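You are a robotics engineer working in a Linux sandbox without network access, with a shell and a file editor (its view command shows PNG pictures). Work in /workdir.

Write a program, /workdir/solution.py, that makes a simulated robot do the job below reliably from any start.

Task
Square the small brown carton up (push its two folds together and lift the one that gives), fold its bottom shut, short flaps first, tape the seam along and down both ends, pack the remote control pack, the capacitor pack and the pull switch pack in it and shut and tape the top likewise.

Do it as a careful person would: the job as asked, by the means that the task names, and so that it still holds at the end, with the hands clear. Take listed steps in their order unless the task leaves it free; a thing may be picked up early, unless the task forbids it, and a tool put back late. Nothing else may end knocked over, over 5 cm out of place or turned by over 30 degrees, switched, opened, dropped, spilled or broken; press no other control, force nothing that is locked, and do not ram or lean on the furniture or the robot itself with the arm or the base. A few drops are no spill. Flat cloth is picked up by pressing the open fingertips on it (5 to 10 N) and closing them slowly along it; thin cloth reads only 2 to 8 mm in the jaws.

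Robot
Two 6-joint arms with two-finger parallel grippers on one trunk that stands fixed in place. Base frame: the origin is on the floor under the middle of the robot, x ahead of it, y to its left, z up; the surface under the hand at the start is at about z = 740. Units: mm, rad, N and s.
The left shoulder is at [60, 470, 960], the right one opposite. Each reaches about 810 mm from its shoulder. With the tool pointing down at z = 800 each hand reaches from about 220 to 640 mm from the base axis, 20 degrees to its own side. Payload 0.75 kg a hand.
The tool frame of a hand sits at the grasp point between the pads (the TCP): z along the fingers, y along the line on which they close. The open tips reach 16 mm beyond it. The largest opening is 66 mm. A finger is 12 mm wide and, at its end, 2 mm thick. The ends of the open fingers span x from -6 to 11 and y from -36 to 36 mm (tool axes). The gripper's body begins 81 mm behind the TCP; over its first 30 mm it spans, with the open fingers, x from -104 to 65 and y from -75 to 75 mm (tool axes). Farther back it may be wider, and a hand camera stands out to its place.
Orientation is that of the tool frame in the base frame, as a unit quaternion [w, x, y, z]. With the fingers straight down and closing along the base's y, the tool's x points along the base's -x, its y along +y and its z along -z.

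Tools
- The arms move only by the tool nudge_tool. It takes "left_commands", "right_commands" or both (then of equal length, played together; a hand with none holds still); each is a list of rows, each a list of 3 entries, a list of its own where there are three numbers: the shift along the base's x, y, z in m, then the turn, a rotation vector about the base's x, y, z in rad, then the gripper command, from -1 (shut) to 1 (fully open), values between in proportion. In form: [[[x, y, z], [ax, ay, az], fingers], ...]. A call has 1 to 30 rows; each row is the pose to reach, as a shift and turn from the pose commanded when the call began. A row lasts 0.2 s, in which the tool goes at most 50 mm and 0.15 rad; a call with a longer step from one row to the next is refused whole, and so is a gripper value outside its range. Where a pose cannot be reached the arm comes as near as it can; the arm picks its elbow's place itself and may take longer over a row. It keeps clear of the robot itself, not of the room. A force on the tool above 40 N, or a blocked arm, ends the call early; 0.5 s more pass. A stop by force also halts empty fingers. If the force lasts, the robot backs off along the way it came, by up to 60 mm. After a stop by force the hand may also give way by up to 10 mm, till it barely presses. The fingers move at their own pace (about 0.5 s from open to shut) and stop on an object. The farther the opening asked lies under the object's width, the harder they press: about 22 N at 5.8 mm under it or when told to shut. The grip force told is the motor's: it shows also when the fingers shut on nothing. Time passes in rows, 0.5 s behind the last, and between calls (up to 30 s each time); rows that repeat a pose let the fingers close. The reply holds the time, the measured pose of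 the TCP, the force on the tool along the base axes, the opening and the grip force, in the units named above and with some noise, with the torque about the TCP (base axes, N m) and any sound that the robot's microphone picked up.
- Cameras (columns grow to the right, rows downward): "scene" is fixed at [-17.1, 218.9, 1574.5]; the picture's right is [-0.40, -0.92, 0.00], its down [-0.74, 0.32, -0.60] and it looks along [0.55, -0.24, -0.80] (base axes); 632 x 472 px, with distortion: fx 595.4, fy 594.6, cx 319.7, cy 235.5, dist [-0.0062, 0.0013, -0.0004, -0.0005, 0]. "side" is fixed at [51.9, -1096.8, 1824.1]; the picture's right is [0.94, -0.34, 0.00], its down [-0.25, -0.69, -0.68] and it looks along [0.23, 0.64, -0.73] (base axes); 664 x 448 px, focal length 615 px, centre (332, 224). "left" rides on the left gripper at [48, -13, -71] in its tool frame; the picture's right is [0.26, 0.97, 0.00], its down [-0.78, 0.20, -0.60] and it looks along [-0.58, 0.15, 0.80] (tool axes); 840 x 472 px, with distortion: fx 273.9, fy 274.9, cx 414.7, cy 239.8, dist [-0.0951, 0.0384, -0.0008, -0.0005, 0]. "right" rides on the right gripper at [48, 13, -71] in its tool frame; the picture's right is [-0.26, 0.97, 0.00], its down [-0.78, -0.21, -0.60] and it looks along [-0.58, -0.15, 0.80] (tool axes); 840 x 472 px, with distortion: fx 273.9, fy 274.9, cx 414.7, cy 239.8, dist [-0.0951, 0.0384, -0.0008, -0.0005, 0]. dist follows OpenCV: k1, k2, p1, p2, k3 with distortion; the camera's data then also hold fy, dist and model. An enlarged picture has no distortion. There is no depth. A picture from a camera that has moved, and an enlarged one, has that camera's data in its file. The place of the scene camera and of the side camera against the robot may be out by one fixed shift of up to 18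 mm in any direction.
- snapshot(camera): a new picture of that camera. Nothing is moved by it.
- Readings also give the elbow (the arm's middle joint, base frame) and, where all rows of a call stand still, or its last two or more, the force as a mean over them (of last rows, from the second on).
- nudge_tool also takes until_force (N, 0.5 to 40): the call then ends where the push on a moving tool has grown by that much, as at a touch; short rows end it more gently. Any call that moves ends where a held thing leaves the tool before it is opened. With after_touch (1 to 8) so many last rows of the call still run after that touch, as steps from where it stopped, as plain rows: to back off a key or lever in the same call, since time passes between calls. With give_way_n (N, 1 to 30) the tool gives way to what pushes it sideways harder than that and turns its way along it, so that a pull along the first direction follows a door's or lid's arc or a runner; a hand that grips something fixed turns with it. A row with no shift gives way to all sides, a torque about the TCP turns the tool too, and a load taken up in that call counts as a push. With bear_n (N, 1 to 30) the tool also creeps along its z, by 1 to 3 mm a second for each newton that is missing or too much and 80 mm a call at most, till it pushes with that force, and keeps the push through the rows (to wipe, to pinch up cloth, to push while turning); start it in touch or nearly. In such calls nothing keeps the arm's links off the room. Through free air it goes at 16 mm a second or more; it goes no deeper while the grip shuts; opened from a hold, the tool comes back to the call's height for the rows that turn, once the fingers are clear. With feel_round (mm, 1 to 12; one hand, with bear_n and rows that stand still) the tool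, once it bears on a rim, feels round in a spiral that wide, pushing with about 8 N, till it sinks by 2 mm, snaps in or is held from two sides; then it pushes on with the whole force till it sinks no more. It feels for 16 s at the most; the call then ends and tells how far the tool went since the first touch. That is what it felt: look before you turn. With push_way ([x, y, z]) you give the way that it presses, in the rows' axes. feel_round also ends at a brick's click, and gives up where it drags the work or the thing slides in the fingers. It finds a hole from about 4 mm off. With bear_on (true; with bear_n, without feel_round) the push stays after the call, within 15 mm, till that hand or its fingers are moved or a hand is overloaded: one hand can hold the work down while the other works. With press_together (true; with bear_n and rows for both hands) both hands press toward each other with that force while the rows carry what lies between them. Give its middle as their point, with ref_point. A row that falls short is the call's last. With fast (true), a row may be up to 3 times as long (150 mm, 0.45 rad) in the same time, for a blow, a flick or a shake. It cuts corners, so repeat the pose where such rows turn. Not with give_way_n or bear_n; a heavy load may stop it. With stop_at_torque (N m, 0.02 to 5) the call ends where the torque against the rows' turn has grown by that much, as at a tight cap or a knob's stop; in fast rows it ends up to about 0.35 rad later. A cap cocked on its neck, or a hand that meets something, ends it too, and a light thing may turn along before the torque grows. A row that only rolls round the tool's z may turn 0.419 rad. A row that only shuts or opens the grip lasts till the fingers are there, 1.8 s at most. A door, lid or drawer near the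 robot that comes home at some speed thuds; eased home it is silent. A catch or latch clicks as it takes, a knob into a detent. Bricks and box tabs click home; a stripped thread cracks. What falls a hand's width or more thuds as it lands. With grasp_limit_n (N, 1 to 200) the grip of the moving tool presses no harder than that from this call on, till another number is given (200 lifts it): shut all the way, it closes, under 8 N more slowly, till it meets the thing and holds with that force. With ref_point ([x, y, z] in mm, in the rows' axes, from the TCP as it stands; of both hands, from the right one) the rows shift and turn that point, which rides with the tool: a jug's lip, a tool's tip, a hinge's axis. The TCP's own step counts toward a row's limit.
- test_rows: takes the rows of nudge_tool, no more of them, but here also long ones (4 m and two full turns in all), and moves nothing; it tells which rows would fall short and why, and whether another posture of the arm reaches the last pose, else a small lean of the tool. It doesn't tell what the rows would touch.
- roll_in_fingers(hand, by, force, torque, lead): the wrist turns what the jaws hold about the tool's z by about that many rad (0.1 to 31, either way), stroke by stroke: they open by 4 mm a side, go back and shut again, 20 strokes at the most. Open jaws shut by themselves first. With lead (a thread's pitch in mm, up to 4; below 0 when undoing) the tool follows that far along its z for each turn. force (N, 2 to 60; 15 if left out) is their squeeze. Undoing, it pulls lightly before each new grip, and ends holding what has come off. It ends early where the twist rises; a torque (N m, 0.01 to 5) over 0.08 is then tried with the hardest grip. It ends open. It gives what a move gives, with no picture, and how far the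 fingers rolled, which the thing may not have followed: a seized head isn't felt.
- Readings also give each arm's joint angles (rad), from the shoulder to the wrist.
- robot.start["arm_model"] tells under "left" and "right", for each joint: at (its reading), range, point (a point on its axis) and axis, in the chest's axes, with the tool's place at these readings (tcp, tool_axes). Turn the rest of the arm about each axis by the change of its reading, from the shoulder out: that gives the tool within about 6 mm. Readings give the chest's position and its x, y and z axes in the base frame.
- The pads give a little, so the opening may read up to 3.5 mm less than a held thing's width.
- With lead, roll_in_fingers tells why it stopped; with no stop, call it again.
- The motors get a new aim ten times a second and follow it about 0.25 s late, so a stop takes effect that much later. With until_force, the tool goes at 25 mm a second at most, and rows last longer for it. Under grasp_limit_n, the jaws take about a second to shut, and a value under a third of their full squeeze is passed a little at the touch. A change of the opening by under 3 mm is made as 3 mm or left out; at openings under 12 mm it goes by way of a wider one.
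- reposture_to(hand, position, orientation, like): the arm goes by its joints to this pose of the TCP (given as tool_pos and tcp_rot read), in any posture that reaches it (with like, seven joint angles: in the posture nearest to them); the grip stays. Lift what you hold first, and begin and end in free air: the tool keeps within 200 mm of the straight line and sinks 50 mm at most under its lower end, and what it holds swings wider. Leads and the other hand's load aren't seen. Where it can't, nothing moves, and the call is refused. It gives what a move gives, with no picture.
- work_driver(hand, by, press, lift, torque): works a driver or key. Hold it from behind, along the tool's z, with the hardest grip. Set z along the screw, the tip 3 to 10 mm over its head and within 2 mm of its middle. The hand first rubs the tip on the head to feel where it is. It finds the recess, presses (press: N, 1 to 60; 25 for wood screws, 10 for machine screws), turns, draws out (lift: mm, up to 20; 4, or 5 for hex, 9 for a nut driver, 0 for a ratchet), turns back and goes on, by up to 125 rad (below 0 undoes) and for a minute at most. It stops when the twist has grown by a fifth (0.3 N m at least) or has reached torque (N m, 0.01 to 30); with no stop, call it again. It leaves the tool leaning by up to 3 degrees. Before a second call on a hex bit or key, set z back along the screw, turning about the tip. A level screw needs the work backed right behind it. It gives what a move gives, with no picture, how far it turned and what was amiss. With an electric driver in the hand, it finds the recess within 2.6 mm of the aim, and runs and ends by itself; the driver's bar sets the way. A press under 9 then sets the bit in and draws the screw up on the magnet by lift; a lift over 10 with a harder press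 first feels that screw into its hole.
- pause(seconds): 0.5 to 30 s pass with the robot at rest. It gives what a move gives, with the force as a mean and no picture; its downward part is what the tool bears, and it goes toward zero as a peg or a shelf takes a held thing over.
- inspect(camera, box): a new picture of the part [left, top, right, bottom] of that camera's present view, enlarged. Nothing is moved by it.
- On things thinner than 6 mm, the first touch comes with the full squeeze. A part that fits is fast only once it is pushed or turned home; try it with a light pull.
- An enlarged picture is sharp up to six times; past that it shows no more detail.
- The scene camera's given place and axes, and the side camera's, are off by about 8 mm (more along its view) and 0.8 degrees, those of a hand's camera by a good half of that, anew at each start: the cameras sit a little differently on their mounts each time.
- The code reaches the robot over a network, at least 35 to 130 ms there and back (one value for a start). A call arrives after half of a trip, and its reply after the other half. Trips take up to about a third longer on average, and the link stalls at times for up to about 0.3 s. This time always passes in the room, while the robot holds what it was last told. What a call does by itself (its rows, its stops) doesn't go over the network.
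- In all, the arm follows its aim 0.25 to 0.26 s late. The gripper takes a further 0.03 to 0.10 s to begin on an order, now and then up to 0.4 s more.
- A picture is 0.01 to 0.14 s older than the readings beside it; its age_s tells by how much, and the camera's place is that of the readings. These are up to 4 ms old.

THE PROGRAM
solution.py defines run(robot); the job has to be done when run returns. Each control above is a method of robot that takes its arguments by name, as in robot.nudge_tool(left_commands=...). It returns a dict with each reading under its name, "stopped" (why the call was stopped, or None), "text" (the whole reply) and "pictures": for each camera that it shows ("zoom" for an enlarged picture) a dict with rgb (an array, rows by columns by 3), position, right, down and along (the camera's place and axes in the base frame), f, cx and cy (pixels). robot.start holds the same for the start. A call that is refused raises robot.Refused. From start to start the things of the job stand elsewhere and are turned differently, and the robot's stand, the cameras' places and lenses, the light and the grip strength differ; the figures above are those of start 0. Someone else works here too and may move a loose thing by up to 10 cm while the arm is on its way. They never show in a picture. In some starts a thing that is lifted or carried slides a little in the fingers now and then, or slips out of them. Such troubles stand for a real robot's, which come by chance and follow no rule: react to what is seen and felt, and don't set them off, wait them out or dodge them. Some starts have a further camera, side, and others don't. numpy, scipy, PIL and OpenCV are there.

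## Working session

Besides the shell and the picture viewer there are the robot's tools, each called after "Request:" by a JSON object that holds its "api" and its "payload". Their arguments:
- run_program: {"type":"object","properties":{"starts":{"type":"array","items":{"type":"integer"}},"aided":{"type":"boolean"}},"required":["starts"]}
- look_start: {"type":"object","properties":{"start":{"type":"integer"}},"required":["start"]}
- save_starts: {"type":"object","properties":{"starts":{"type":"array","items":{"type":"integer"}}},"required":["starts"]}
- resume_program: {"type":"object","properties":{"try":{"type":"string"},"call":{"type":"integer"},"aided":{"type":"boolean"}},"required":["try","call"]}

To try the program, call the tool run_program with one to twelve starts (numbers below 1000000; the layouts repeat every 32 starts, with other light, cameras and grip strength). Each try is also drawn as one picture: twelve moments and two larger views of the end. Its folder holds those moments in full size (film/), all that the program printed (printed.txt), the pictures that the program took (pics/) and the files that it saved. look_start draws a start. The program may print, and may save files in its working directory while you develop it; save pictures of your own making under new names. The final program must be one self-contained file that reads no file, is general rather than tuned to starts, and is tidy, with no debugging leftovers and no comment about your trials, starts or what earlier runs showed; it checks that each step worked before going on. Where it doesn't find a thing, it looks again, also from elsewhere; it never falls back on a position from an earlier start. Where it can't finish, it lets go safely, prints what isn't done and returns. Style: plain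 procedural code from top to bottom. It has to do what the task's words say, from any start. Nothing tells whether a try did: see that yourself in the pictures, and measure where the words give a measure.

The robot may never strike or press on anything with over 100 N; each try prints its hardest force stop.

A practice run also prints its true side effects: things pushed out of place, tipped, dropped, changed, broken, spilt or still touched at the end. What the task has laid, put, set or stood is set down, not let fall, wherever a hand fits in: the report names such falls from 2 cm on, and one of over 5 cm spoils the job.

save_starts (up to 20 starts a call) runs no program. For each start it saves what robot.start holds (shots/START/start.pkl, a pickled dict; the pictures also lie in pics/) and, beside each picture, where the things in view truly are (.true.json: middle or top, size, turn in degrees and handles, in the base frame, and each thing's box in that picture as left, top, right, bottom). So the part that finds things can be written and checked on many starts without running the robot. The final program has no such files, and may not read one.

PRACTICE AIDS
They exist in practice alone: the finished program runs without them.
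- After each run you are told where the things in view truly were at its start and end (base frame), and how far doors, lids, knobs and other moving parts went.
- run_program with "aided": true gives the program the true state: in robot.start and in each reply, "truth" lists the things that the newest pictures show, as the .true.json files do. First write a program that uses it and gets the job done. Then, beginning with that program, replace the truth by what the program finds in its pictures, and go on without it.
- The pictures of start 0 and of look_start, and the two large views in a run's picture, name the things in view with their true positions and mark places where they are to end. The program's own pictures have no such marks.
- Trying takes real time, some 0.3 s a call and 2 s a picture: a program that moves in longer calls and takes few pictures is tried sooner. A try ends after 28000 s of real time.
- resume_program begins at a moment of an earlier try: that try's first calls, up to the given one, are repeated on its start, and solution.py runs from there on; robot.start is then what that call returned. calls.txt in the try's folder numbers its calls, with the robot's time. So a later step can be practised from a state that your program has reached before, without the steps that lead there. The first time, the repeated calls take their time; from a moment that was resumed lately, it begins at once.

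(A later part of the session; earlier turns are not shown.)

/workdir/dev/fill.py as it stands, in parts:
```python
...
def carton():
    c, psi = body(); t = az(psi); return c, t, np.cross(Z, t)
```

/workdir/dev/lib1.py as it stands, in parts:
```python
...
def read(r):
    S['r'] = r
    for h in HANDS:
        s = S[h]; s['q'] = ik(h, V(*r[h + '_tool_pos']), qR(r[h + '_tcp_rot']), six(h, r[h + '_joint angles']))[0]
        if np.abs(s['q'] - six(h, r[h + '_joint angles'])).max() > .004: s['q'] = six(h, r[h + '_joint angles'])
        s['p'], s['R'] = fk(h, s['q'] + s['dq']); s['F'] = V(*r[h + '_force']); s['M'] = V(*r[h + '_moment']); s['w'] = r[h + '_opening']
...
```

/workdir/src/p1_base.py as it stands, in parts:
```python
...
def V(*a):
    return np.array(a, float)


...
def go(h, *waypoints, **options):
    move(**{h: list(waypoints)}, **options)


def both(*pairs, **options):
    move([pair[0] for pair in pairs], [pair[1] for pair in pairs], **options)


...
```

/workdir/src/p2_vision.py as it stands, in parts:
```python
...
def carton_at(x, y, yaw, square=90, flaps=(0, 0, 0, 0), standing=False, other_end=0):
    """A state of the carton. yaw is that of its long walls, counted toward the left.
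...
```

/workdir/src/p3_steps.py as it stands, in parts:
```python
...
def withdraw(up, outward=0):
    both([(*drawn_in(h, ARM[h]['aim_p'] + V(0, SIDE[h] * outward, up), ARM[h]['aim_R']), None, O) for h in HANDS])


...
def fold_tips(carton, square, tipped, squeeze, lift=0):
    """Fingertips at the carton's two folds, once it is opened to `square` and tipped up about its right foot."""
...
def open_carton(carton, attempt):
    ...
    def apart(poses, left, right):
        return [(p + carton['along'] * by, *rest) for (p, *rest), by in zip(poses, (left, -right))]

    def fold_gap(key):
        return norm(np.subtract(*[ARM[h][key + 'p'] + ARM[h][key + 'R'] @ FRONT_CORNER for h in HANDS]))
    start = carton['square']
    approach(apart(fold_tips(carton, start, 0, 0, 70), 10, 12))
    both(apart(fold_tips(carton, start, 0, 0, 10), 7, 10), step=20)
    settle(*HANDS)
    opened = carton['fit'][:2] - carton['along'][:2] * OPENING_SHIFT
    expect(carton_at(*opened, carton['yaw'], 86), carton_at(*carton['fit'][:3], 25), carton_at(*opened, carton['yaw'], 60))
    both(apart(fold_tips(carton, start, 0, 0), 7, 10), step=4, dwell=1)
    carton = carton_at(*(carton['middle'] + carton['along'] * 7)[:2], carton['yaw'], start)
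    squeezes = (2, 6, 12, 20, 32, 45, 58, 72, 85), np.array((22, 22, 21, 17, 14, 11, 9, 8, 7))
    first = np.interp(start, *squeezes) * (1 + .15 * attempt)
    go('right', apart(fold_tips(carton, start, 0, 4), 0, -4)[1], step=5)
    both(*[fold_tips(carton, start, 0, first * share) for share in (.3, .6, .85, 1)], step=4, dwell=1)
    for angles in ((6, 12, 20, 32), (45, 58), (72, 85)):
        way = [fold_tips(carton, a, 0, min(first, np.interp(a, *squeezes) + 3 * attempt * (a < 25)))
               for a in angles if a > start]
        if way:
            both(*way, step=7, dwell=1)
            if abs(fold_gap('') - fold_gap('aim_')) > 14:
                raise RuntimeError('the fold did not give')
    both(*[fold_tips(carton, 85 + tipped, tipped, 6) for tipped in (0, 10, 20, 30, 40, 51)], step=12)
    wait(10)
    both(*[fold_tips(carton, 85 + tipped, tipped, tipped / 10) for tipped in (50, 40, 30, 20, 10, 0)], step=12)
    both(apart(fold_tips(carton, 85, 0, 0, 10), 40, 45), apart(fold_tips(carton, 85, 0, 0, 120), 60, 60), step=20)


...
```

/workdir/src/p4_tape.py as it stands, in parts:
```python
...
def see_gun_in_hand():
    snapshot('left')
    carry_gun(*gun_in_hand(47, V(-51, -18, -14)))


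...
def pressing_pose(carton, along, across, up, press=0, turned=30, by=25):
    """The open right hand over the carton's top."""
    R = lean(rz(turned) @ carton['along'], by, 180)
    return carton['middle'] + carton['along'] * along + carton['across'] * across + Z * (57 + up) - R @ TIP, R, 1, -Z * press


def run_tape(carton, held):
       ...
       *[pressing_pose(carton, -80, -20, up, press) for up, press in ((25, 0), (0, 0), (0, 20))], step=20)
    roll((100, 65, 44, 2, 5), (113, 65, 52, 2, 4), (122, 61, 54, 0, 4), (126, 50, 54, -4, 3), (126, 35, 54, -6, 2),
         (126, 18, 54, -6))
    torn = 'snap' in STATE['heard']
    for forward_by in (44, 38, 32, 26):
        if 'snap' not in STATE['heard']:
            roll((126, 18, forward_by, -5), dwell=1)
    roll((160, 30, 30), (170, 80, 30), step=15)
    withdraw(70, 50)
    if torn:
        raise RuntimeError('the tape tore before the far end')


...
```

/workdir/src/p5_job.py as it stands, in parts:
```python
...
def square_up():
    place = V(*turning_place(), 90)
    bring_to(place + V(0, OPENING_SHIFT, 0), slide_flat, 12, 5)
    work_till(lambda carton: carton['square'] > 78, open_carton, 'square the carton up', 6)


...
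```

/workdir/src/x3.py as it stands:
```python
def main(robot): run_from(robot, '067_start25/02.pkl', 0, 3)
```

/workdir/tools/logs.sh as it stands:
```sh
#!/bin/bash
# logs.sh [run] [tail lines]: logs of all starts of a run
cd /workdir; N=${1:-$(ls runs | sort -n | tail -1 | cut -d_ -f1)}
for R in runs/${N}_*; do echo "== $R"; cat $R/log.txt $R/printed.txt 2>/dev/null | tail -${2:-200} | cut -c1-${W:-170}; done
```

```bash
cd /workdir; tools/logs.sh; cut -c1-175 runs/068_start25/trace.txt | grep -v "quarter\|drag\|back_off"
```

```text
== runs/068_start25
02 open_carton call 53 t 90 0
    carton [367, -35, 90, 74, 0, 0, 0, 0] False 0 | off [0, 0, 0, 0, 0, 0, 0, 0] dz 0 [0, 0, 0, 0]
03 open_carton call 75 t 145 1
While trying to square the carton up: the fold did not give
04 back_off call 84 t 161
    carton [367, -48, 90, 92, 0, 0, 0, 0] False 0 | off [0, 0, 0, 0, 0, 0, 0, 0] dz 0 [0, 0, 0, 0]
05 quarter_turn call 95 t 178 0 90 0 0 20
    carton [369, -48, 91, 88, 0, 0, 0, 0] True 0 | off [0, 0, 0, 0, 0, 0, 0, 0] dz 0 [0, 0, 0, 0]
06 drag call 112 t 211 [334, 25, 42]
    carton [336, 26, 43, 89, 0, 0, 0, 0] True 0 | off [0, 0, 0, 0, 0, 0, 0, 0] dz 0 [0, 0, 0, 0]
07 fold_short_flaps call 130 t 238 0
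    carton [335, 25, 42, 87, -2, 85, -2, 85] True 0 | off [0, 0, 0, 0, 0, 0, 0, 0] dz 0 [0, 0, 0, 0]
08 fold_long_flaps call 147 t 283
    carton [335, 23, 41, 90, 90, 92, 90, 92] True 0 | off [0, 0, 0, 0, 0, 0, 0, 0] dz 0 [0, -2, 2, 0]
09 take_gun call 160 t 310
    gun   beta 47 pry 0.0 lean 0.0 tcp [-51.0, -18.0, -14.0] roller [140, 30, 130]
    true  beta 47 pry -0.7 lean -3.2 tcp [-44.0, -17.7, -9.6] roller [133, 27, 127]
10 run_tape call 176 t 339
11 put_gun_back call 190 t 378
    carton [332, 11, 41, 90, 90, 91, 90, 91] True 0 | off [0, 0, 0, 0, 0, 0, 0, 0] dz 0 [0, 1, 1, 0]
END call 204 t 408 real 423
54 92 open_carton+8 l[332 271 1041] F[5 0 1] w0 c[358 24 91 2 0 0 0 0] z746
55 94 open_carton+8 l[356 226 826] F[-4 2 1] w0 c[358 24 91 2 0 0 0 0] z746
56 96 open_carton+8 r[333 -266 1039] F[5 0 -1] w0 c[358 24 91 2 0 0 0 0] z746
57 98 open_carton+8 r[362 -177 831] F[-3 -3 1] w0 c[358 24 91 2 0 0 0 0] z746
58 99 open_carton+9 l[354 224 765] F[-2 1 2] w0 r[360 -176 771] F[0 1 2] w0 c[358 24 91 2 0 0 0 0] z746
59 100 open_carton+10 l[354 223 765] F[-2 0 1] w0 c[358 24 91 2 0 0 0 0] z746
60 102 open_carton+13 l[354 225 759] F[-4 5 24] w0 r[359 -176 760] F[1 0 3] w0 c[358 24 91 2 0 0 0 0] z746
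61 103 open_carton+17 r[363 -159 761] F[-4 -11 4] w0 c[358 32 91 2 0 0 0 0] z746
62 105 open_carton+18 l[357 224 759] F[-3 25 1] w0 r[365 -159 761] F[1 -23 -1] w0 c[363 31 92 2 0 0 0 0] z746
63 108 open_carton+23 l[355 226 759] F[3 12 -6] w0 r[366 -141 829] F[0 -14 0] w0 c[362 41 92 29 0 0 0 0] z779
64 111 open_carton+23 l[362 176 760] F[-6 14 3] w0 r[367 -150 879] F[0 -9 6] w0 c[367 10 91 55 0 0 0 0] z806
65 114 open_carton+23 l[364 100 760] F[-2 10 3] w0 r[362 -156 909] F[2 -2 12] w0 c[367 -33 90 86 0 0 0 0] z824
66 119 open_carton+26 l[359 17 927] F[-1 5 -6] w0 r[364 -164 904] F[0 -7 11] w0 c[369 -76 91 125 0 0 0 0] z905
67 130 open_carton+27 l[360 14 931] F[2 3 -4] w0 r[365 -166 903] F[2 -8 8] w0 c[370 -78 91 125 0 0 0 0] z907
68 134 open_carton+28 l[372 110 758] F[-3 9 4] w0 r[366 -159 907] F[-4 -6 12] w0 c[372 -28 89 82 0 0 0 0] z822
69 137 open_carton+29 l[357 157 879] F[2 -1 -4] w0 r[362 -220 1015] F[0 1 -2] w0 c[367 -35 90 74 0 0 0 0] z816
76 146 open_carton+8 l[333 257 1048] F[2 0 0] w0 c[367 -35 90 74 0 0 0 0] z816
77 149 open_carton+8 l[368 120 831] F[-4 3 3] w0 c[367 -35 90 74 0 0 0 0] z816
78 150 open_carton+8 r[335 -266 1039] F[2 1 -2] w0 c[367 -35 90 74 0 0 0 0] z816
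79 153 open_carton+8 r[368 -182 961] F[-4 -4 -2] w0 c[367 -35 90 74 0 0 0 0] z816
80 154 open_carton+9 l[367 118 771] F[-3 2 4] w0 r[368 -181 901] F[1 -1 2] w0 c[367 -35 90 74 0 0 0 0] z816
81 155 open_carton+13 l[367 117 762] F[-2 3 2] w0 r[368 -181 890] F[0 0 3] w0 c[367 -35 90 74 0 0 0 0] z816
82 157 open_carton+17 r[365 -155 891] F[-4 -6 1] w0 c[367 -24 90 83 0 0 0 0] z818
83 159 open_carton+18 l[360 106 765] F[-1 1 -2] w0 r[359 -152 887] F[-1 -1 -1] w0 c[366 -24 90 87 0 0 0 0] z819
84 161 open_carton+23 l[362 79 765] F[-4 3 4] w0 r[361 -162 892] F[5 4 -2] w0 c[366 -45 90 94 0 0 0 0] z818
131 239 fold_short_f+14 l[330 257 1048] F[2 -1 0] w0 c[336 26 43 89 0 0 0 0] z866
132 242 fold_short_f+14 l[443 119 1057] F[-8 5 -5] w0 c[336 26 43 89 0 0 0 0] z866
133 243 fold_short_f+14 r[332 -251 1046] F[1 0 -2] w0 c[336 26 43 89 0 0 0 0] z866
134 246 fold_short_f+14 r[224 -64 1055] F[-2 -5 -2] w0 c[336 26 43 89 0 0 0 0] z866
135 247 fold_short_f+15 l[448 116 983] F[2 -1 2] w0 r[224 -64 985] F[0 0 2] w0 c[336 26 43 89 0 0 0 0] z866
136 248 fold_short_f+16 l[447 115 985] F[-5 4 -1] w0 c[336 26 43 89 0 0 0 0] z866
137 253 fold_short_f+18 l[405 76 970] F[6 1 7] w0 r[273 -21 970] F[-5 -7 4] w0 c[335 25 42 86 -1 47 0 39] z866
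138 257 fold_short_f+19 l[404 75 897] F[-1 -5 10] w0 r[266 -27 896] F[8 8 0] w0 c[334 25 42 87 -2 141 -2 141] z866
139 271 fold_short_f+20 l[404 74 896] F[0 -5 7] w0 r[265 -28 897] F[5 6 1] w0 c[334 25 42 87 -2 141 -2 141] z866
140 274 fold_short_f+21 l[411 80 980] F[1 -1 -3] w0 r[262 -29 980] F[1 0 -4] w0 c[335 25 42 87 -2 85 -2 85] z866
141 276 fold_short_f+22 l[407 83 1067] F[-8 6 -4] w0 r[261 -29 1062] F[0 0 -2] w0 c[335 25 42 87 -2 85 -2 85] z866
148 284 fold_long_fl+15 l[332 257 1048] F[5 0 -1] w0 c[335 25 42 87 -2 85 -2 85] z866
149 287 fold_long_fl+15 l[324 168 1052] F[-3 3 -2] w0 c[335 25 42 87 -2 85 -2 85] z866
150 288 fold_long_fl+15 r[332 -251 1047] F[5 1 0] w0 c[335 25 42 87 -2 85 -2 85] z866
151 291 fold_long_fl+15 r[462 -15 1056] F[-8 -7 -3] w0 c[335 25 42 87 -2 85 -2 85] z866
152 292 fold_long_fl+16 l[323 168 981] F[1 0 2] w0 r[467 -12 985] F[1 0 3] w0 c[335 25 42 87 -2 85 -2 85] z866
153 293 fold_long_fl+17 l[323 169 981] F[4 -2 -1] w0 r[466 -11 984] F[-8 -6 -1] w0 c[335 25 42 87 -2 85 -2 85] z866
154 298 fold_long_fl+20 l[380 106 936] F[-3 5 18] w0 r[417 46 933] F[0 -4 16] w0 c[336 23 41 90 90 90 90 90] z867
155 302 fold_long_fl+21 r[391 45 939] F[10 9 6] w66 c[338 22 41 90 90 90 90 90] z866
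156 303 fold_long_fl+22 r[387 43 933] F[9 6 16] w65 c[338 22 41 90 90 91 90 91] z866
157 306 fold_long_fl+24 l[363 171 1043] F[1 -1 -4] w0 c[335 23 41 90 90 92 90 92] z866
161 312 take_gun+3 l[361 384 1031] F[-4 1 -2] w66 c[335 23 41 90 90 92 90 92] z866
163 313 take_gun+3 l[366 467 1016] F[5 2 0] w66 c[335 23 41 90 90 92 90 92] z866
165 315 take_gun+4 l[366 467 1016] F[3 1 0] w52 c[335 23 41 90 90 92 90 92] z866
166 319 take_gun+4 l[387 328 912] F[-5 2 1] w52 c[335 23 41 90 90 92 90 92] z866
167 320 take_gun+5 l[385 328 832] F[1 0 2] w52 c[335 23 41 90 90 92 90 92] z866
169 322 take_gun+11 l[383 331 761] F[0 -1 3] w52 c[335 23 41 90 90 92 90 92] z866
170 323 take_gun+12 l[387 329 763] F[-4 1 2] w52 c[335 23 41 90 90 92 90 92] z866
171 326 take_gun+13 l[388 328 763] F[-5 2 3] w22 c[335 23 41 90 90 92 90 92] z866
172 329 take_gun+20 l[384 329 895] F[1 0 -7] w22 c[335 23 41 90 90 92 90 92] z866 rol[334 106 -103] b47
173 330 take_gun+21 l[385 329 896] F[0 -1 -8] w22 c[335 23 41 90 90 92 90 92] z866 rol[337 104 -99] b47
174 332 take_gun+22 l[385 329 994] F[1 -1 -8] w22 c[335 23 41 90 90 92 90 92] z866 rol[337 104 -1] b47
176 338 take_gun+24 l[410 299 1083] F[5 -4 -3] w22 c[335 23 41 90 90 92 90 92] z866 rol[250 192 31] b47
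177 344 run_tape+11 l[210 -101 1058] F[2 -12 -2] w22 c[334 23 41 90 90 92 90 92] z866 rol[-141 -3 9] b48
178 344 run_tape+13 l[211 -100 1059] F[2 -6 -6] w22 c[334 23 41 90 90 92 90 92] z866 rol[-141 -1 10] b47
179 346 run_tape+17 l[221 -88 1063] F[-4 -13 -2] w22 r[383 45 933] F[9 8 16] w66 c[334 23 41 90 90 92 90 92] z866 rol[-129 -4 12] b48 rip
180 348 run_tape+19 l[229 -86 1112] F[-6 0 -4] w22 r[383 45 933] F[7 7 15] w66 c[334 23 41 90 90 92 90 92] z866 rol[-122 -7 61] b47 rip rip
181 350 run_tape+25 l[238 -80 1137] F[-2 9 -8] w22 r[382 46 933] F[-2 -4 12] w66 c[333 24 41 90 90 92 90 92] z866 rol[-107 -10 87] b48
182 353 run_tape+26 l[284 -35 1120] F[2 -7 5] w22 c[333 25 41 90 90 92 90 92] z866 rol[-68 -2 66] b47 rip
183 356 run_tape+27 r[473 -24 1023] F[1 0 -3] w66 c[333 25 41 90 90 92 90 92] z866 rol[-68 -2 66] b47
184 362 run_tape+28 l[445 108 1113] F[-5 2 0] w22 c[333 25 41 90 90 92 90 91] z866 rol[79 -2 68] b47 rip rip rip rip
185 363 run_tape+28 l[451 113 1111] F[-6 2 1] w22 c[333 25 41 90 90 92 90 91] z866 rol[81 -2 68] b47
186 367 run_tape+29 r[285 -51 935] F[-2 -1 28] w66 c[333 25 41 90 90 92 90 91] z866 rol[83 -2 68] b47
187 373 run_tape+31 l[532 182 1021] F[4 4 0] w22 c[333 25 41 90 90 92 90 91] z866 rol[125 0 16] b47 rip rip
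188 375 run_tape+36 l[514 166 1036] F[10 0 -5] w22 c[333 25 41 90 90 92 90 91] z866 rol[124 2 13] b47 snap
189 377 run_tape+37 l[517 173 1125] F[-7 1 -6] w22 c[333 25 41 90 90 92 90 91] z866 rol[176 2 79] b47
190 378 run_tape+38 l[519 224 1192] F[-7 1 -8] w22 r[287 -100 1008] F[1 1 -4] w66 c[332 11 41 90 90 91 90 91] z866 rol[222 51 144] b47
191 382 put_gun_back+7 l[410 301 1117] F[5 -3 -2] w22 c[332 11 41 90 90 91 90 91] z866 rol[265 205 64] b47
192 388 put_gun_back+8 l[451 339 958] F[-6 2 -6] w22 c[332 11 41 90 90 91 90 91] z866 rol[404 75 -36] b47
193 390 put_gun_back+9 l[451 341 908] F[1 0 -2] w22 c[332 11 41 90 90 91 90 91] z866 rol[402 75 -88] b48
194 392 put_gun_back+11 l[416 333 858] F[6 -2 -3] w22 c[332 11 41 90 90 91 90 91] z866 rol[393 81 -100] b33
195 396 put_gun_back+13 l[381 328 765] F[2 0 4] w22 c[332 11 41 90 90 91 90 91] z866 rol[380 90 -97] b0
196 397 put_gun_back+14 l[381 327 764] F[0 0 2] w50 c[332 11 41 90 90 91 90 91] z866 rol[380 90 -97] b0
197 399 put_gun_back+17 l[381 327 915] F[1 0 -4] w50 c[332 11 41 90 90 91 90 91] z866
```

```bash
cd /workdir; python3 - <<'E'
s=open('src/p3_steps.py').read()
s=s.replace("""            if abs(fold_gap('') - fold_gap('aim_')) > 14:""","""            if start < 30 and angles[0] < 60 and abs(fold_gap('') - fold_gap('aim_')) > 16:""")
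s=s.replace("""    both(*[fold_tips(carton, 85 + tipped, tipped, tipped / 10) for tipped in (50, 40, 30, 20, 10, 0)], step=12)
    both(apart(fold_tips(carton, 85, 0, 0, 10), 40, 45), apart(fold_tips(carton, 85, 0, 0, 120), 60, 60), step=20)""","""    both(*[fold_tips(carton, 95 + .8 * tipped, tipped, tipped / 10) for tipped in (50, 40, 30, 20, 10, 0)], step=12)
    both(apart(fold_tips(carton, 95, 0, 0, 10), 40, 45), apart(fold_tips(carton, 95, 0, 0, 120), 60, 70), step=20)""")
s=s.replace("carton_at(*opened, carton['yaw'], 86)","carton_at(*opened, carton['yaw'], 88)")
open('src/p3_steps.py','w').write(s)
s=open('src/p4_tape.py').read()
s=s.replace("""    withdraw(70, 50)""","""    go('right', pressing_pose(carton, -80, -20, 0), pressing_pose(carton, -80, -20, 25), step=12)
    withdraw(60, 50)""")
s=s.replace("V(-51, -18, -14)","V(-46, -18, -11)")
open('src/p4_tape.py','w').write(s)
s=open('src/p5_job.py').read()
s=s.replace("carton['square'] > 78","abs(carton['square'] - 90) < 12")
open('src/p5_job.py','w').write(s)
E
tools/b.sh src/dev1.py; python3 tools/dry2.py 23 6 open_carton run_tape
```

```text
ok
23 time 796 pics 47 turn  tape [322.   0.  42.]  [325  10]12.0r22/0 [325  10]12.0r22/0 [325  10]12.0r22/0
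6 time 793 pics 47 turn  tape [334.5  25.   42. ]  [300  70]11.0r30/0 [300  70]12.0r22/0 [300  70]12.0r22/0
open_carton:195 < square_up:42               tab -0@6 things 10@6
open_carton:199 < square_up:42               tab 4@23
open_carton:200 < square_up:42               tab -0@6 things 10@6
open_carton:205 < square_up:42               tab -0@6 things 9@6
open_carton:208 < square_up:42               tab 5@23
open_carton:210 < square_up:42               tab 5@23
run_tape:120 < tape:56                       gap 23@23
run_tape:121 < tape:56                       gap 14@6
```

Request:
{"api": "run_program", "payload": {"starts": [26,6,23,11], "aided": true}}

```text
start 26: the program ran to its end; ended at 746 s after 380 calls; force stops 0; side effects: none; picture: runs/069_start26/film.png
truly, at the start (base frame, mm): small brown carton middle [378.0, 115.0, 742.0], turned -90.0 degrees; remote control pack middle [573.0, -40.0, 755.0], turned -91.0 degrees; small brown carton inside top [333.0, 115.0, 818.0], turned -90.0 degrees; capacitor pack middle [573.0, -215.0, 759.0], turned -88.0 degrees; pull switch pack middle [483.0, -225.0, 757.0], turned -91.0 degrees; small brown carton left wall middle [378.0, 150.0, 748.0], turned to 2.0 degrees (shut 90.0, open 0.0); small brown carton left top flap middle [463.0, 150.0, 748.0], turned to 0.0 degrees (shut 90.0, open 0.0); small brown carton left bottom flap middle [293.0, 150.0, 748.0], turned to 0.0 degrees (shut 90.0, open 0.0); small brown carton right bottom flap middle [293.0, -70.0, 744.0], turned to -0.0 degrees (shut 90.0, open 0.0); small brown carton right wall middle [378.0, -70.0, 744.0], turned to 2.0 degrees (shut 90.0, open 0.0); small brown carton back wall middle [378.0, -35.0, 751.0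], turned to 178.0 degrees (shut 90.0, open 0.0); small brown carton back bottom flap middle [289.0, -35.0, 751.0], turned to 0.0 degrees (shut 90.0, open 0.0); small brown carton front top flap middle [467.0, 115.0, 742.0], turned to 0.0 degrees (shut 90.0, open 0.0); small brown carton front bottom flap middle [289.0, 115.0, 742.0], turned to 0.0 degrees (shut 90.0, open 0.0); small brown carton right top flap middle [463.0, -70.0, 744.0], turned to -0.0 degrees (shut 90.0, open 0.0); small brown carton back top flap middle [467.0, -35.0, 751.0], turned to 0.0 degrees (shut 90.0, open 0.0)
truly, at the end (base frame, mm): small brown carton middle [336.0, 4.0, 792.0], turned -92.0 degrees; remote control pack middle [573.0, -40.0, 755.0], turned -91.0 degrees; small brown carton inside top [259.0, 7.0, 748.0], turned -92.0 degrees; capacitor pack middle [573.0, -215.0, 759.0], turned -88.0 degrees; pull switch pack middle [483.0, -225.0, 757.0], turned -91.0 degrees; small brown carton left top flap middle [262.0, 118.0, 877.0], turned to 0.0 degrees (shut 90.0, open 0.0); small brown carton right top flap middle [256.0, -106.0, 877.0], turned to -0.0 degrees (shut 90.0, open 0.0); red tape gun middle [415.0, 355.0, 769.0], turned 9.0 degrees; small brown carton left wall middle [262.0, 118.0, 792.0], turned to 89.7 degrees (shut 90.0, open 0.0); small brown carton right wall middle [256.0, -105.0, 792.0], turned to 89.7 degrees (shut 90.0, open 0.0); small brown carton front top flap middle [370.0, 3.0, 861.0], turned to -61.9 degrees (shut 90.0, open 0.0); small brown carton left bottom flap middle [261.0, 80.0, 746.0], turned to 89.8 degrees (shut 90.0, open 0.0); small brown carton right bottom flap middle [257.0, -67.0, 746.0], turned to 89.8 degrees (shut 90.0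, open 0.0); small brown carton back top flap middle [150.0, 9.0, 864.0], turned to -56.6 degrees (shut 90.0, open 0.0); blue plug middle [604.0, -458.0, 746.0], turned 179.0 degrees; small brown carton back wall middle [182.0, 8.0, 792.0], turned to 90.3 degrees (shut 90.0, open 0.0)
truly, parts that move: small brown carton left wall turns from 90 (shut) to 0 (open) degrees: 2 at the start, 2 to 135 on the way, 89.7 at the end; small brown carton left top flap turns from 90 (shut) to 0 (open) degrees: 0 at the start, -0.1 to 0.4 on the way, 0 at the end; small brown carton left bottom flap turns from 90 (shut) to 0 (open) degrees: 0 at the start, 0 to 141.1 on the way, 89.8 at the end; small brown carton right bottom flap turns from 90 (shut) to 0 (open) degrees: -0 at the start, -0.9 to 141.2 on the way, 89.8 at the end; small brown carton right wall turns from 90 (shut) to 0 (open) degrees: 2 at the start, 2 to 135 on the way, 89.7 at the end; small brown carton back wall turns from 90 (shut) to 0 (open) degrees: 178 at the start, 45 to 178 on the way, 90.3 at the end; small brown carton back bottom flap turns from 90 (shut) to 0 (open) degrees: 0 at the start, 0 to 90.4 on the way, 90.1 at the end; small brown carton front top flap turns from 90 (shut) to 0 (open) degrees: 0 at the start, -103.9 to 1 on the way, -61.9 at the end

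start 6: the program ran to its end; ended at 759 s after 379 calls; force stops 0; side effects: none; picture: runs/069_start6/film.png
truly, at the start (base frame, mm): small brown carton middle [320.0, 8.0, 742.0], turned -109.0 degrees; remote control pack middle [526.0, -18.0, 755.0], turned -98.0 degrees; small brown carton inside top [277.0, 22.0, 818.0], turned -109.0 degrees; capacitor pack middle [533.0, -184.0, 759.0], turned -85.0 degrees; pull switch pack middle [440.0, -215.0, 757.0], turned -111.0 degrees; small brown carton left wall middle [331.0, 42.0, 748.0], turned to 2.0 degrees (shut 90.0, open 0.0); small brown carton left top flap middle [411.0, 15.0, 748.0], turned to 0.0 degrees (shut 90.0, open 0.0); small brown carton back top flap middle [356.0, -162.0, 751.0], turned to 0.0 degrees (shut 90.0, open 0.0); small brown carton right top flap middle [341.0, -194.0, 744.0], turned to -0.0 degrees (shut 90.0, open 0.0); small brown carton left bottom flap middle [250.0, 69.0, 748.0], turned to 0.0 degrees (shut 90.0, open 0.0); small brown carton front top flap middle [404.0, -20.0, 742.0], turned to 0.0 degrees (shut 90.0, open 0.0); small brown carton back wall middle [272.0, -134.0, 751.0], turned to 178.0 degrees (shut 90.0, open 0.0); red tape gun middle [356.0, 355.0, 769.0], turned 2.0 degrees; small brown carton front bottom flap middle [235.0, 37.0, 742.0], turned to 0.0 degrees (shut 90.0, open 0.0); small brown carton back bottom flap middle [188.0, -106.0, 751.0], turned to 0.0 degrees (shut 90.0, open 0.0); carton leaflet middle [701.0, 25.0, 873.0], turned -97.0 degrees
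truly, at the end (base frame, mm): small brown carton middle [345.0, 66.0, 792.0], turned -89.0 degrees; remote control pack middle [526.0, -18.0, 755.0], turned -98.0 degrees; small brown carton inside top [269.0, 65.0, 748.0], turned -89.0 degrees; capacitor pack middle [533.0, -184.0, 759.0], turned -85.0 degrees; pull switch pack middle [446.0, -218.0, 757.0], turned -118.0 degrees; small brown carton left top flap middle [266.0, 176.0, 877.0], turned to 0.5 degrees (shut 90.0, open 0.0); red tape gun middle [364.0, 355.0, 769.0], turned 2.0 degrees; small brown carton left wall middle [266.0, 176.0, 792.0], turned to 89.6 degrees (shut 90.0, open 0.0); small brown carton right top flap middle [271.0, -48.0, 877.0], turned to -0.7 degrees (shut 90.0, open 0.0); small brown carton front top flap middle [381.0, 67.0, 858.0], turned to -67.5 degrees (shut 90.0, open 0.0); small brown carton left bottom flap middle [267.0, 138.0, 745.0], turned to 89.8 degrees (shut 90.0, open 0.0); small brown carton back top flap middle [160.0, 62.0, 864.0], turned to -57.2 degrees (shut 90.0, open 0.0); small brown carton right wall middle [270.0, -47.0, 792.0], turned to 89.6 degrees (shut 90.0, open 0.0); blue plug middle [554.0, -458.0, 746.0], turned 179.0 degrees; small brown carton back wall middle [192.0, 63.0, 792.0], turned to 90.4 degrees (shut 90.0, open 0.0); small brown carton front bottom flap middle [307.0, 66.0, 742.0], turned to 90.1 degrees (shut 90.0, open 0.0)
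truly, parts that move: small brown carton left wall turns from 90 (shut) to 0 (open) degrees: 2 at the start, 2 to 135 on the way, 89.6 at the end; small brown carton left top flap turns from 90 (shut) to 0 (open) degrees: 0 at the start, 0 to 0.5 on the way, 0.5 at the end; small brown carton back top flap turns from 90 (shut) to 0 (open) degrees: 0 at the start, -96.5 to 5.7 on the way, -57.2 at the end; small brown carton right top flap turns from 90 (shut) to 0 (open) degrees: -0 at the start, -0.7 to 0.1 on the way, -0.7 at the end; small brown carton left bottom flap turns from 90 (shut) to 0 (open) degrees: 0 at the start, 0 to 141 on the way, 89.8 at the end; small brown carton front top flap turns from 90 (shut) to 0 (open) degrees: 0 at the start, -113.2 to 0.5 on the way, -67.5 at the end; small brown carton back wall turns from 90 (shut) to 0 (open) degrees: 178 at the start, 45 to 178 on the way, 90.4 at the end; small brown carton front bottom flap turns from 90 (shut) to 0 (open) degrees: 0 at the start, -1.5 to 90.4 on the way, 90.1 at the end

start 23: the program ran to its end; ended at 851 s after 453 calls; force stops 6, the hardest at 43 N; side effects: none; picture: runs/069_start23/film.png
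truly, at the start (base frame, mm): small brown carton middle [420.0, 36.0, 742.0], turned -103.0 degrees; remote control pack middle [575.0, -154.0, 755.0], turned -91.0 degrees; small brown carton inside top [377.0, 46.0, 818.0], turned -103.0 degrees; capacitor pack middle [573.0, -318.0, 759.0], turned -89.0 degrees; pull switch pack middle [469.0, -361.0, 757.0], turned -107.0 degrees; small brown carton left bottom flap middle [346.0, 90.0, 748.0], turned to 0.0 degrees (shut 90.0, open 0.0); small brown carton front bottom flap middle [334.0, 56.0, 742.0], turned to 0.0 degrees (shut 90.0, open 0.0); small brown carton left wall middle [429.0, 70.0, 748.0], turned to 2.0 degrees (shut 90.0, open 0.0); small brown carton back bottom flap middle [299.0, -89.0, 751.0], turned to 0.0 degrees (shut 90.0, open 0.0); small brown carton left top flap middle [511.0, 50.0, 748.0], turned to 0.0 degrees (shut 90.0, open 0.0); red tape gun middle [435.0, 244.0, 769.0], turned -2.0 degrees; small brown carton front top flap middle [507.0, 15.0, 742.0], turned to 0.0 degrees (shut 90.0, open 0.0); small brown carton back wall middle [386.0, -110.0, 751.0], turned to 178.0 degrees (shut 90.0, open 0.0); small brown carton right wall middle [378.0, -144.0, 744.0], turned to 2.0 degrees (shut 90.0, open 0.0); small brown carton right bottom flap middle [295.0, -125.0, 744.0], turned to -0.0 degrees (shut 90.0, open 0.0); small brown carton right top flap middle [460.0, -164.0, 744.0], turned to -0.0 degrees (shut 90.0, open 0.0)
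truly, at the end (base frame, mm): small brown carton middle [383.0, -23.0, 792.0], turned -100.0 degrees; remote control pack middle [575.0, -154.0, 755.0], turned -91.0 degrees; small brown carton inside top [308.0, -10.0, 748.0], turned -100.0 degrees; capacitor pack middle [573.0, -318.0, 759.0], turned -89.0 degrees; pull switch pack middle [469.0, -361.0, 757.0], turned -107.0 degrees; small brown carton right top flap middle [288.0, -121.0, 877.0], turned to -1.4 degrees (shut 90.0, open 0.0); small brown carton left top flap middle [327.0, 100.0, 877.0], turned to 1.4 degrees (shut 90.0, open 0.0); red tape gun middle [436.0, 246.0, 769.0], turned -5.0 degrees; small brown carton right wall middle [288.0, -120.0, 792.0], turned to 89.9 degrees (shut 90.0, open 0.0); small brown carton left wall middle [327.0, 101.0, 792.0], turned to 89.9 degrees (shut 90.0, open 0.0); small brown carton front top flap middle [419.0, -30.0, 853.0], turned to -74.7 degrees (shut 90.0, open 0.0); small brown carton right bottom flap middle [295.0, -82.0, 745.0], turned to 89.8 degrees (shut 90.0, open 0.0); small brown carton back top flap middle [201.0, 10.0, 864.0], turned to -56.5 degrees (shut 90.0, open 0.0); small brown carton left bottom flap middle [321.0, 63.0, 745.0], turned to 89.8 degrees (shut 90.0, open 0.0); small brown carton back wall middle [232.0, 4.0, 792.0], turned to 90.1 degrees (shut 90.0, open 0.0); teal t-shirt middle [429.0, 630.0, 762.0], its own corners (two of the hem, then the upper outer ends) [[379.0, 607.0, 743.0], [434.0, 636.0, 742.0], [462.0, 568.0, 741.0], [386.0, 745.0, 741.0]], the middle of its top edge [475.0, 665.0, 742.0], 22% lying open
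truly, parts that move: small brown carton left bottom flap turns from 90 (shut) to 0 (open) degrees: 0 at the start, 0 to 140.6 on the way, 89.8 at the end; small brown carton front bottom flap turns from 90 (shut) to 0 (open) degrees: 0 at the start, 0 to 90.4 on the way, 90.1 at the end; small brown carton left wall turns from 90 (shut) to 0 (open) degrees: 2 at the start, 2 to 135 on the way, 89.9 at the end; small brown carton back bottom flap turns from 90 (shut) to 0 (open) degrees: 0 at the start, 0 to 90.4 on the way, 90.1 at the end; small brown carton left top flap turns from 90 (shut) to 0 (open) degrees: 0 at the start, -0.2 to 1.5 on the way, 1.4 at the end; small brown carton front top flap turns from 90 (shut) to 0 (open) degrees: 0 at the start, -128 to 0.6 on the way, -74.7 at the end; small brown carton back wall turns from 90 (shut) to 0 (open) degrees: 178 at the start, 45 to 178 on the way, 90.1 at the end; small brown carton right wall turns from 90 (shut) to 0 (open) degrees: 2 at the start, 2 to 135 on the way, 89.9 at the end

start 11: the program ran to its end; ended at 547 s after 277 calls; force stops 0; side effects: remote control pack was let fall 3 cm into its place; picture: runs/069_start11/film.png
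truly, at the start (base frame, mm): small brown carton middle [413.0, 215.0, 742.0], turned -91.0 degrees; remote control pack middle [607.0, 70.0, 755.0], turned -99.0 degrees; small brown carton inside top [369.0, 216.0, 818.0], turned -91.0 degrees; capacitor pack middle [608.0, -130.0, 759.0], turned -96.0 degrees; pull switch pack middle [509.0, -156.0, 757.0], turned -96.0 degrees; red tape gun middle [456.0, 459.0, 769.0], turned 9.0 degrees; small brown carton left top flap middle [499.0, 248.0, 748.0], turned to 0.0 degrees (shut 90.0, open 0.0); small brown carton left wall middle [414.0, 250.0, 748.0], turned to 2.0 degrees (shut 90.0, open 0.0); small brown carton front top flap middle [502.0, 213.0, 742.0], turned to 0.0 degrees (shut 90.0, open 0.0); small brown carton left bottom flap middle [329.0, 252.0, 748.0], turned to 0.0 degrees (shut 90.0, open 0.0); small brown carton front bottom flap middle [324.0, 217.0, 742.0], turned to 0.0 degrees (shut 90.0, open 0.0); small brown carton back wall middle [410.0, 65.0, 751.0], turned to 178.0 degrees (shut 90.0, open 0.0); small brown carton back top flap middle [499.0, 63.0, 751.0], turned to 0.0 degrees (shut 90.0, open 0.0); small brown carton back bottom flap middle [321.0, 67.0, 751.0], turned to 0.0 degrees (shut 90.0, open 0.0); carton leaflet middle [784.0, 137.0, 873.0], turned -86.0 degrees; small brown carton right top flap middle [494.0, 28.0, 744.0], turned to -0.0 degrees (shut 90.0, open 0.0)
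truly, at the end (base frame, mm): small brown carton middle [399.0, 9.0, 792.0], turned -91.0 degrees; remote control pack middle [613.0, 97.0, 755.0], turned -83.0 degrees; small brown carton inside top [323.0, 10.0, 748.0], turned -91.0 degrees; capacitor pack middle [608.0, -130.0, 759.0], turned -96.0 degrees; pull switch pack middle [511.0, -160.0, 757.0], turned -93.0 degrees; small brown carton front top flap middle [437.0, 9.0, 850.0], turned to -79.1 degrees (shut 90.0, open 0.0); carton leaflet middle [784.0, 137.0, 873.0], turned -86.0 degrees; small brown carton right top flap middle [322.0, -102.0, 877.0], turned to 0.1 degrees (shut 90.0, open 0.0); small brown carton left top flap middle [324.0, 121.0, 877.0], turned to 0.8 degrees (shut 90.0, open 0.0); small brown carton left wall middle [324.0, 122.0, 792.0], turned to 90.0 degrees (shut 90.0, open 0.0); small brown carton front bottom flap middle [361.0, 10.0, 742.0], turned to 90.2 degrees (shut 90.0, open 0.0); small brown carton right wall middle [321.0, -102.0, 792.0], turned to 90.0 degrees (shut 90.0, open 0.0); small brown carton left bottom flap middle [323.0, 84.0, 746.0], turned to 89.9 degrees (shut 90.0, open 0.0); small brown carton back top flap middle [209.0, 11.0, 852.0], turned to -76.6 degrees (shut 90.0, open 0.0); small brown carton right bottom flap middle [322.0, -64.0, 746.0], turned to 89.9 degrees (shut 90.0, open 0.0); small brown carton back bottom flap middle [284.0, 11.0, 742.0], turned to 90.2 degrees (shut 90.0, open 0.0)
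truly, parts that move: small brown carton left top flap turns from 90 (shut) to 0 (open) degrees: 0 at the start, 0 to 0.8 on the way, 0.8 at the end; small brown carton left wall turns from 90 (shut) to 0 (open) degrees: 2 at the start, 2 to 135 on the way, 90 at the end; small brown carton front top flap turns from 90 (shut) to 0 (open) degrees: 0 at the start, -134 to 0.7 on the way, -79.1 at the end; small brown carton left bottom flap turns from 90 (shut) to 0 (open) degrees: 0 at the start, 0 to 140.7 on the way, 89.9 at the end; small brown carton front bottom flap turns from 90 (shut) to 0 (open) degrees: 0 at the start, 0 to 90.4 on the way, 90.2 at the end; small brown carton back wall turns from 90 (shut) to 0 (open) degrees: 178 at the start, 45 to 178 on the way, 90 at the end; small brown carton back top flap turns from 90 (shut) to 0 (open) degrees: 0 at the start, -129.4 to 5.3 on the way, -76.6 at the end; small brown carton back bottom flap turns from 90 (shut) to 0 (open) degrees: 0 at the start, 0 to 90.3 on the way, 90.2 at the end
```

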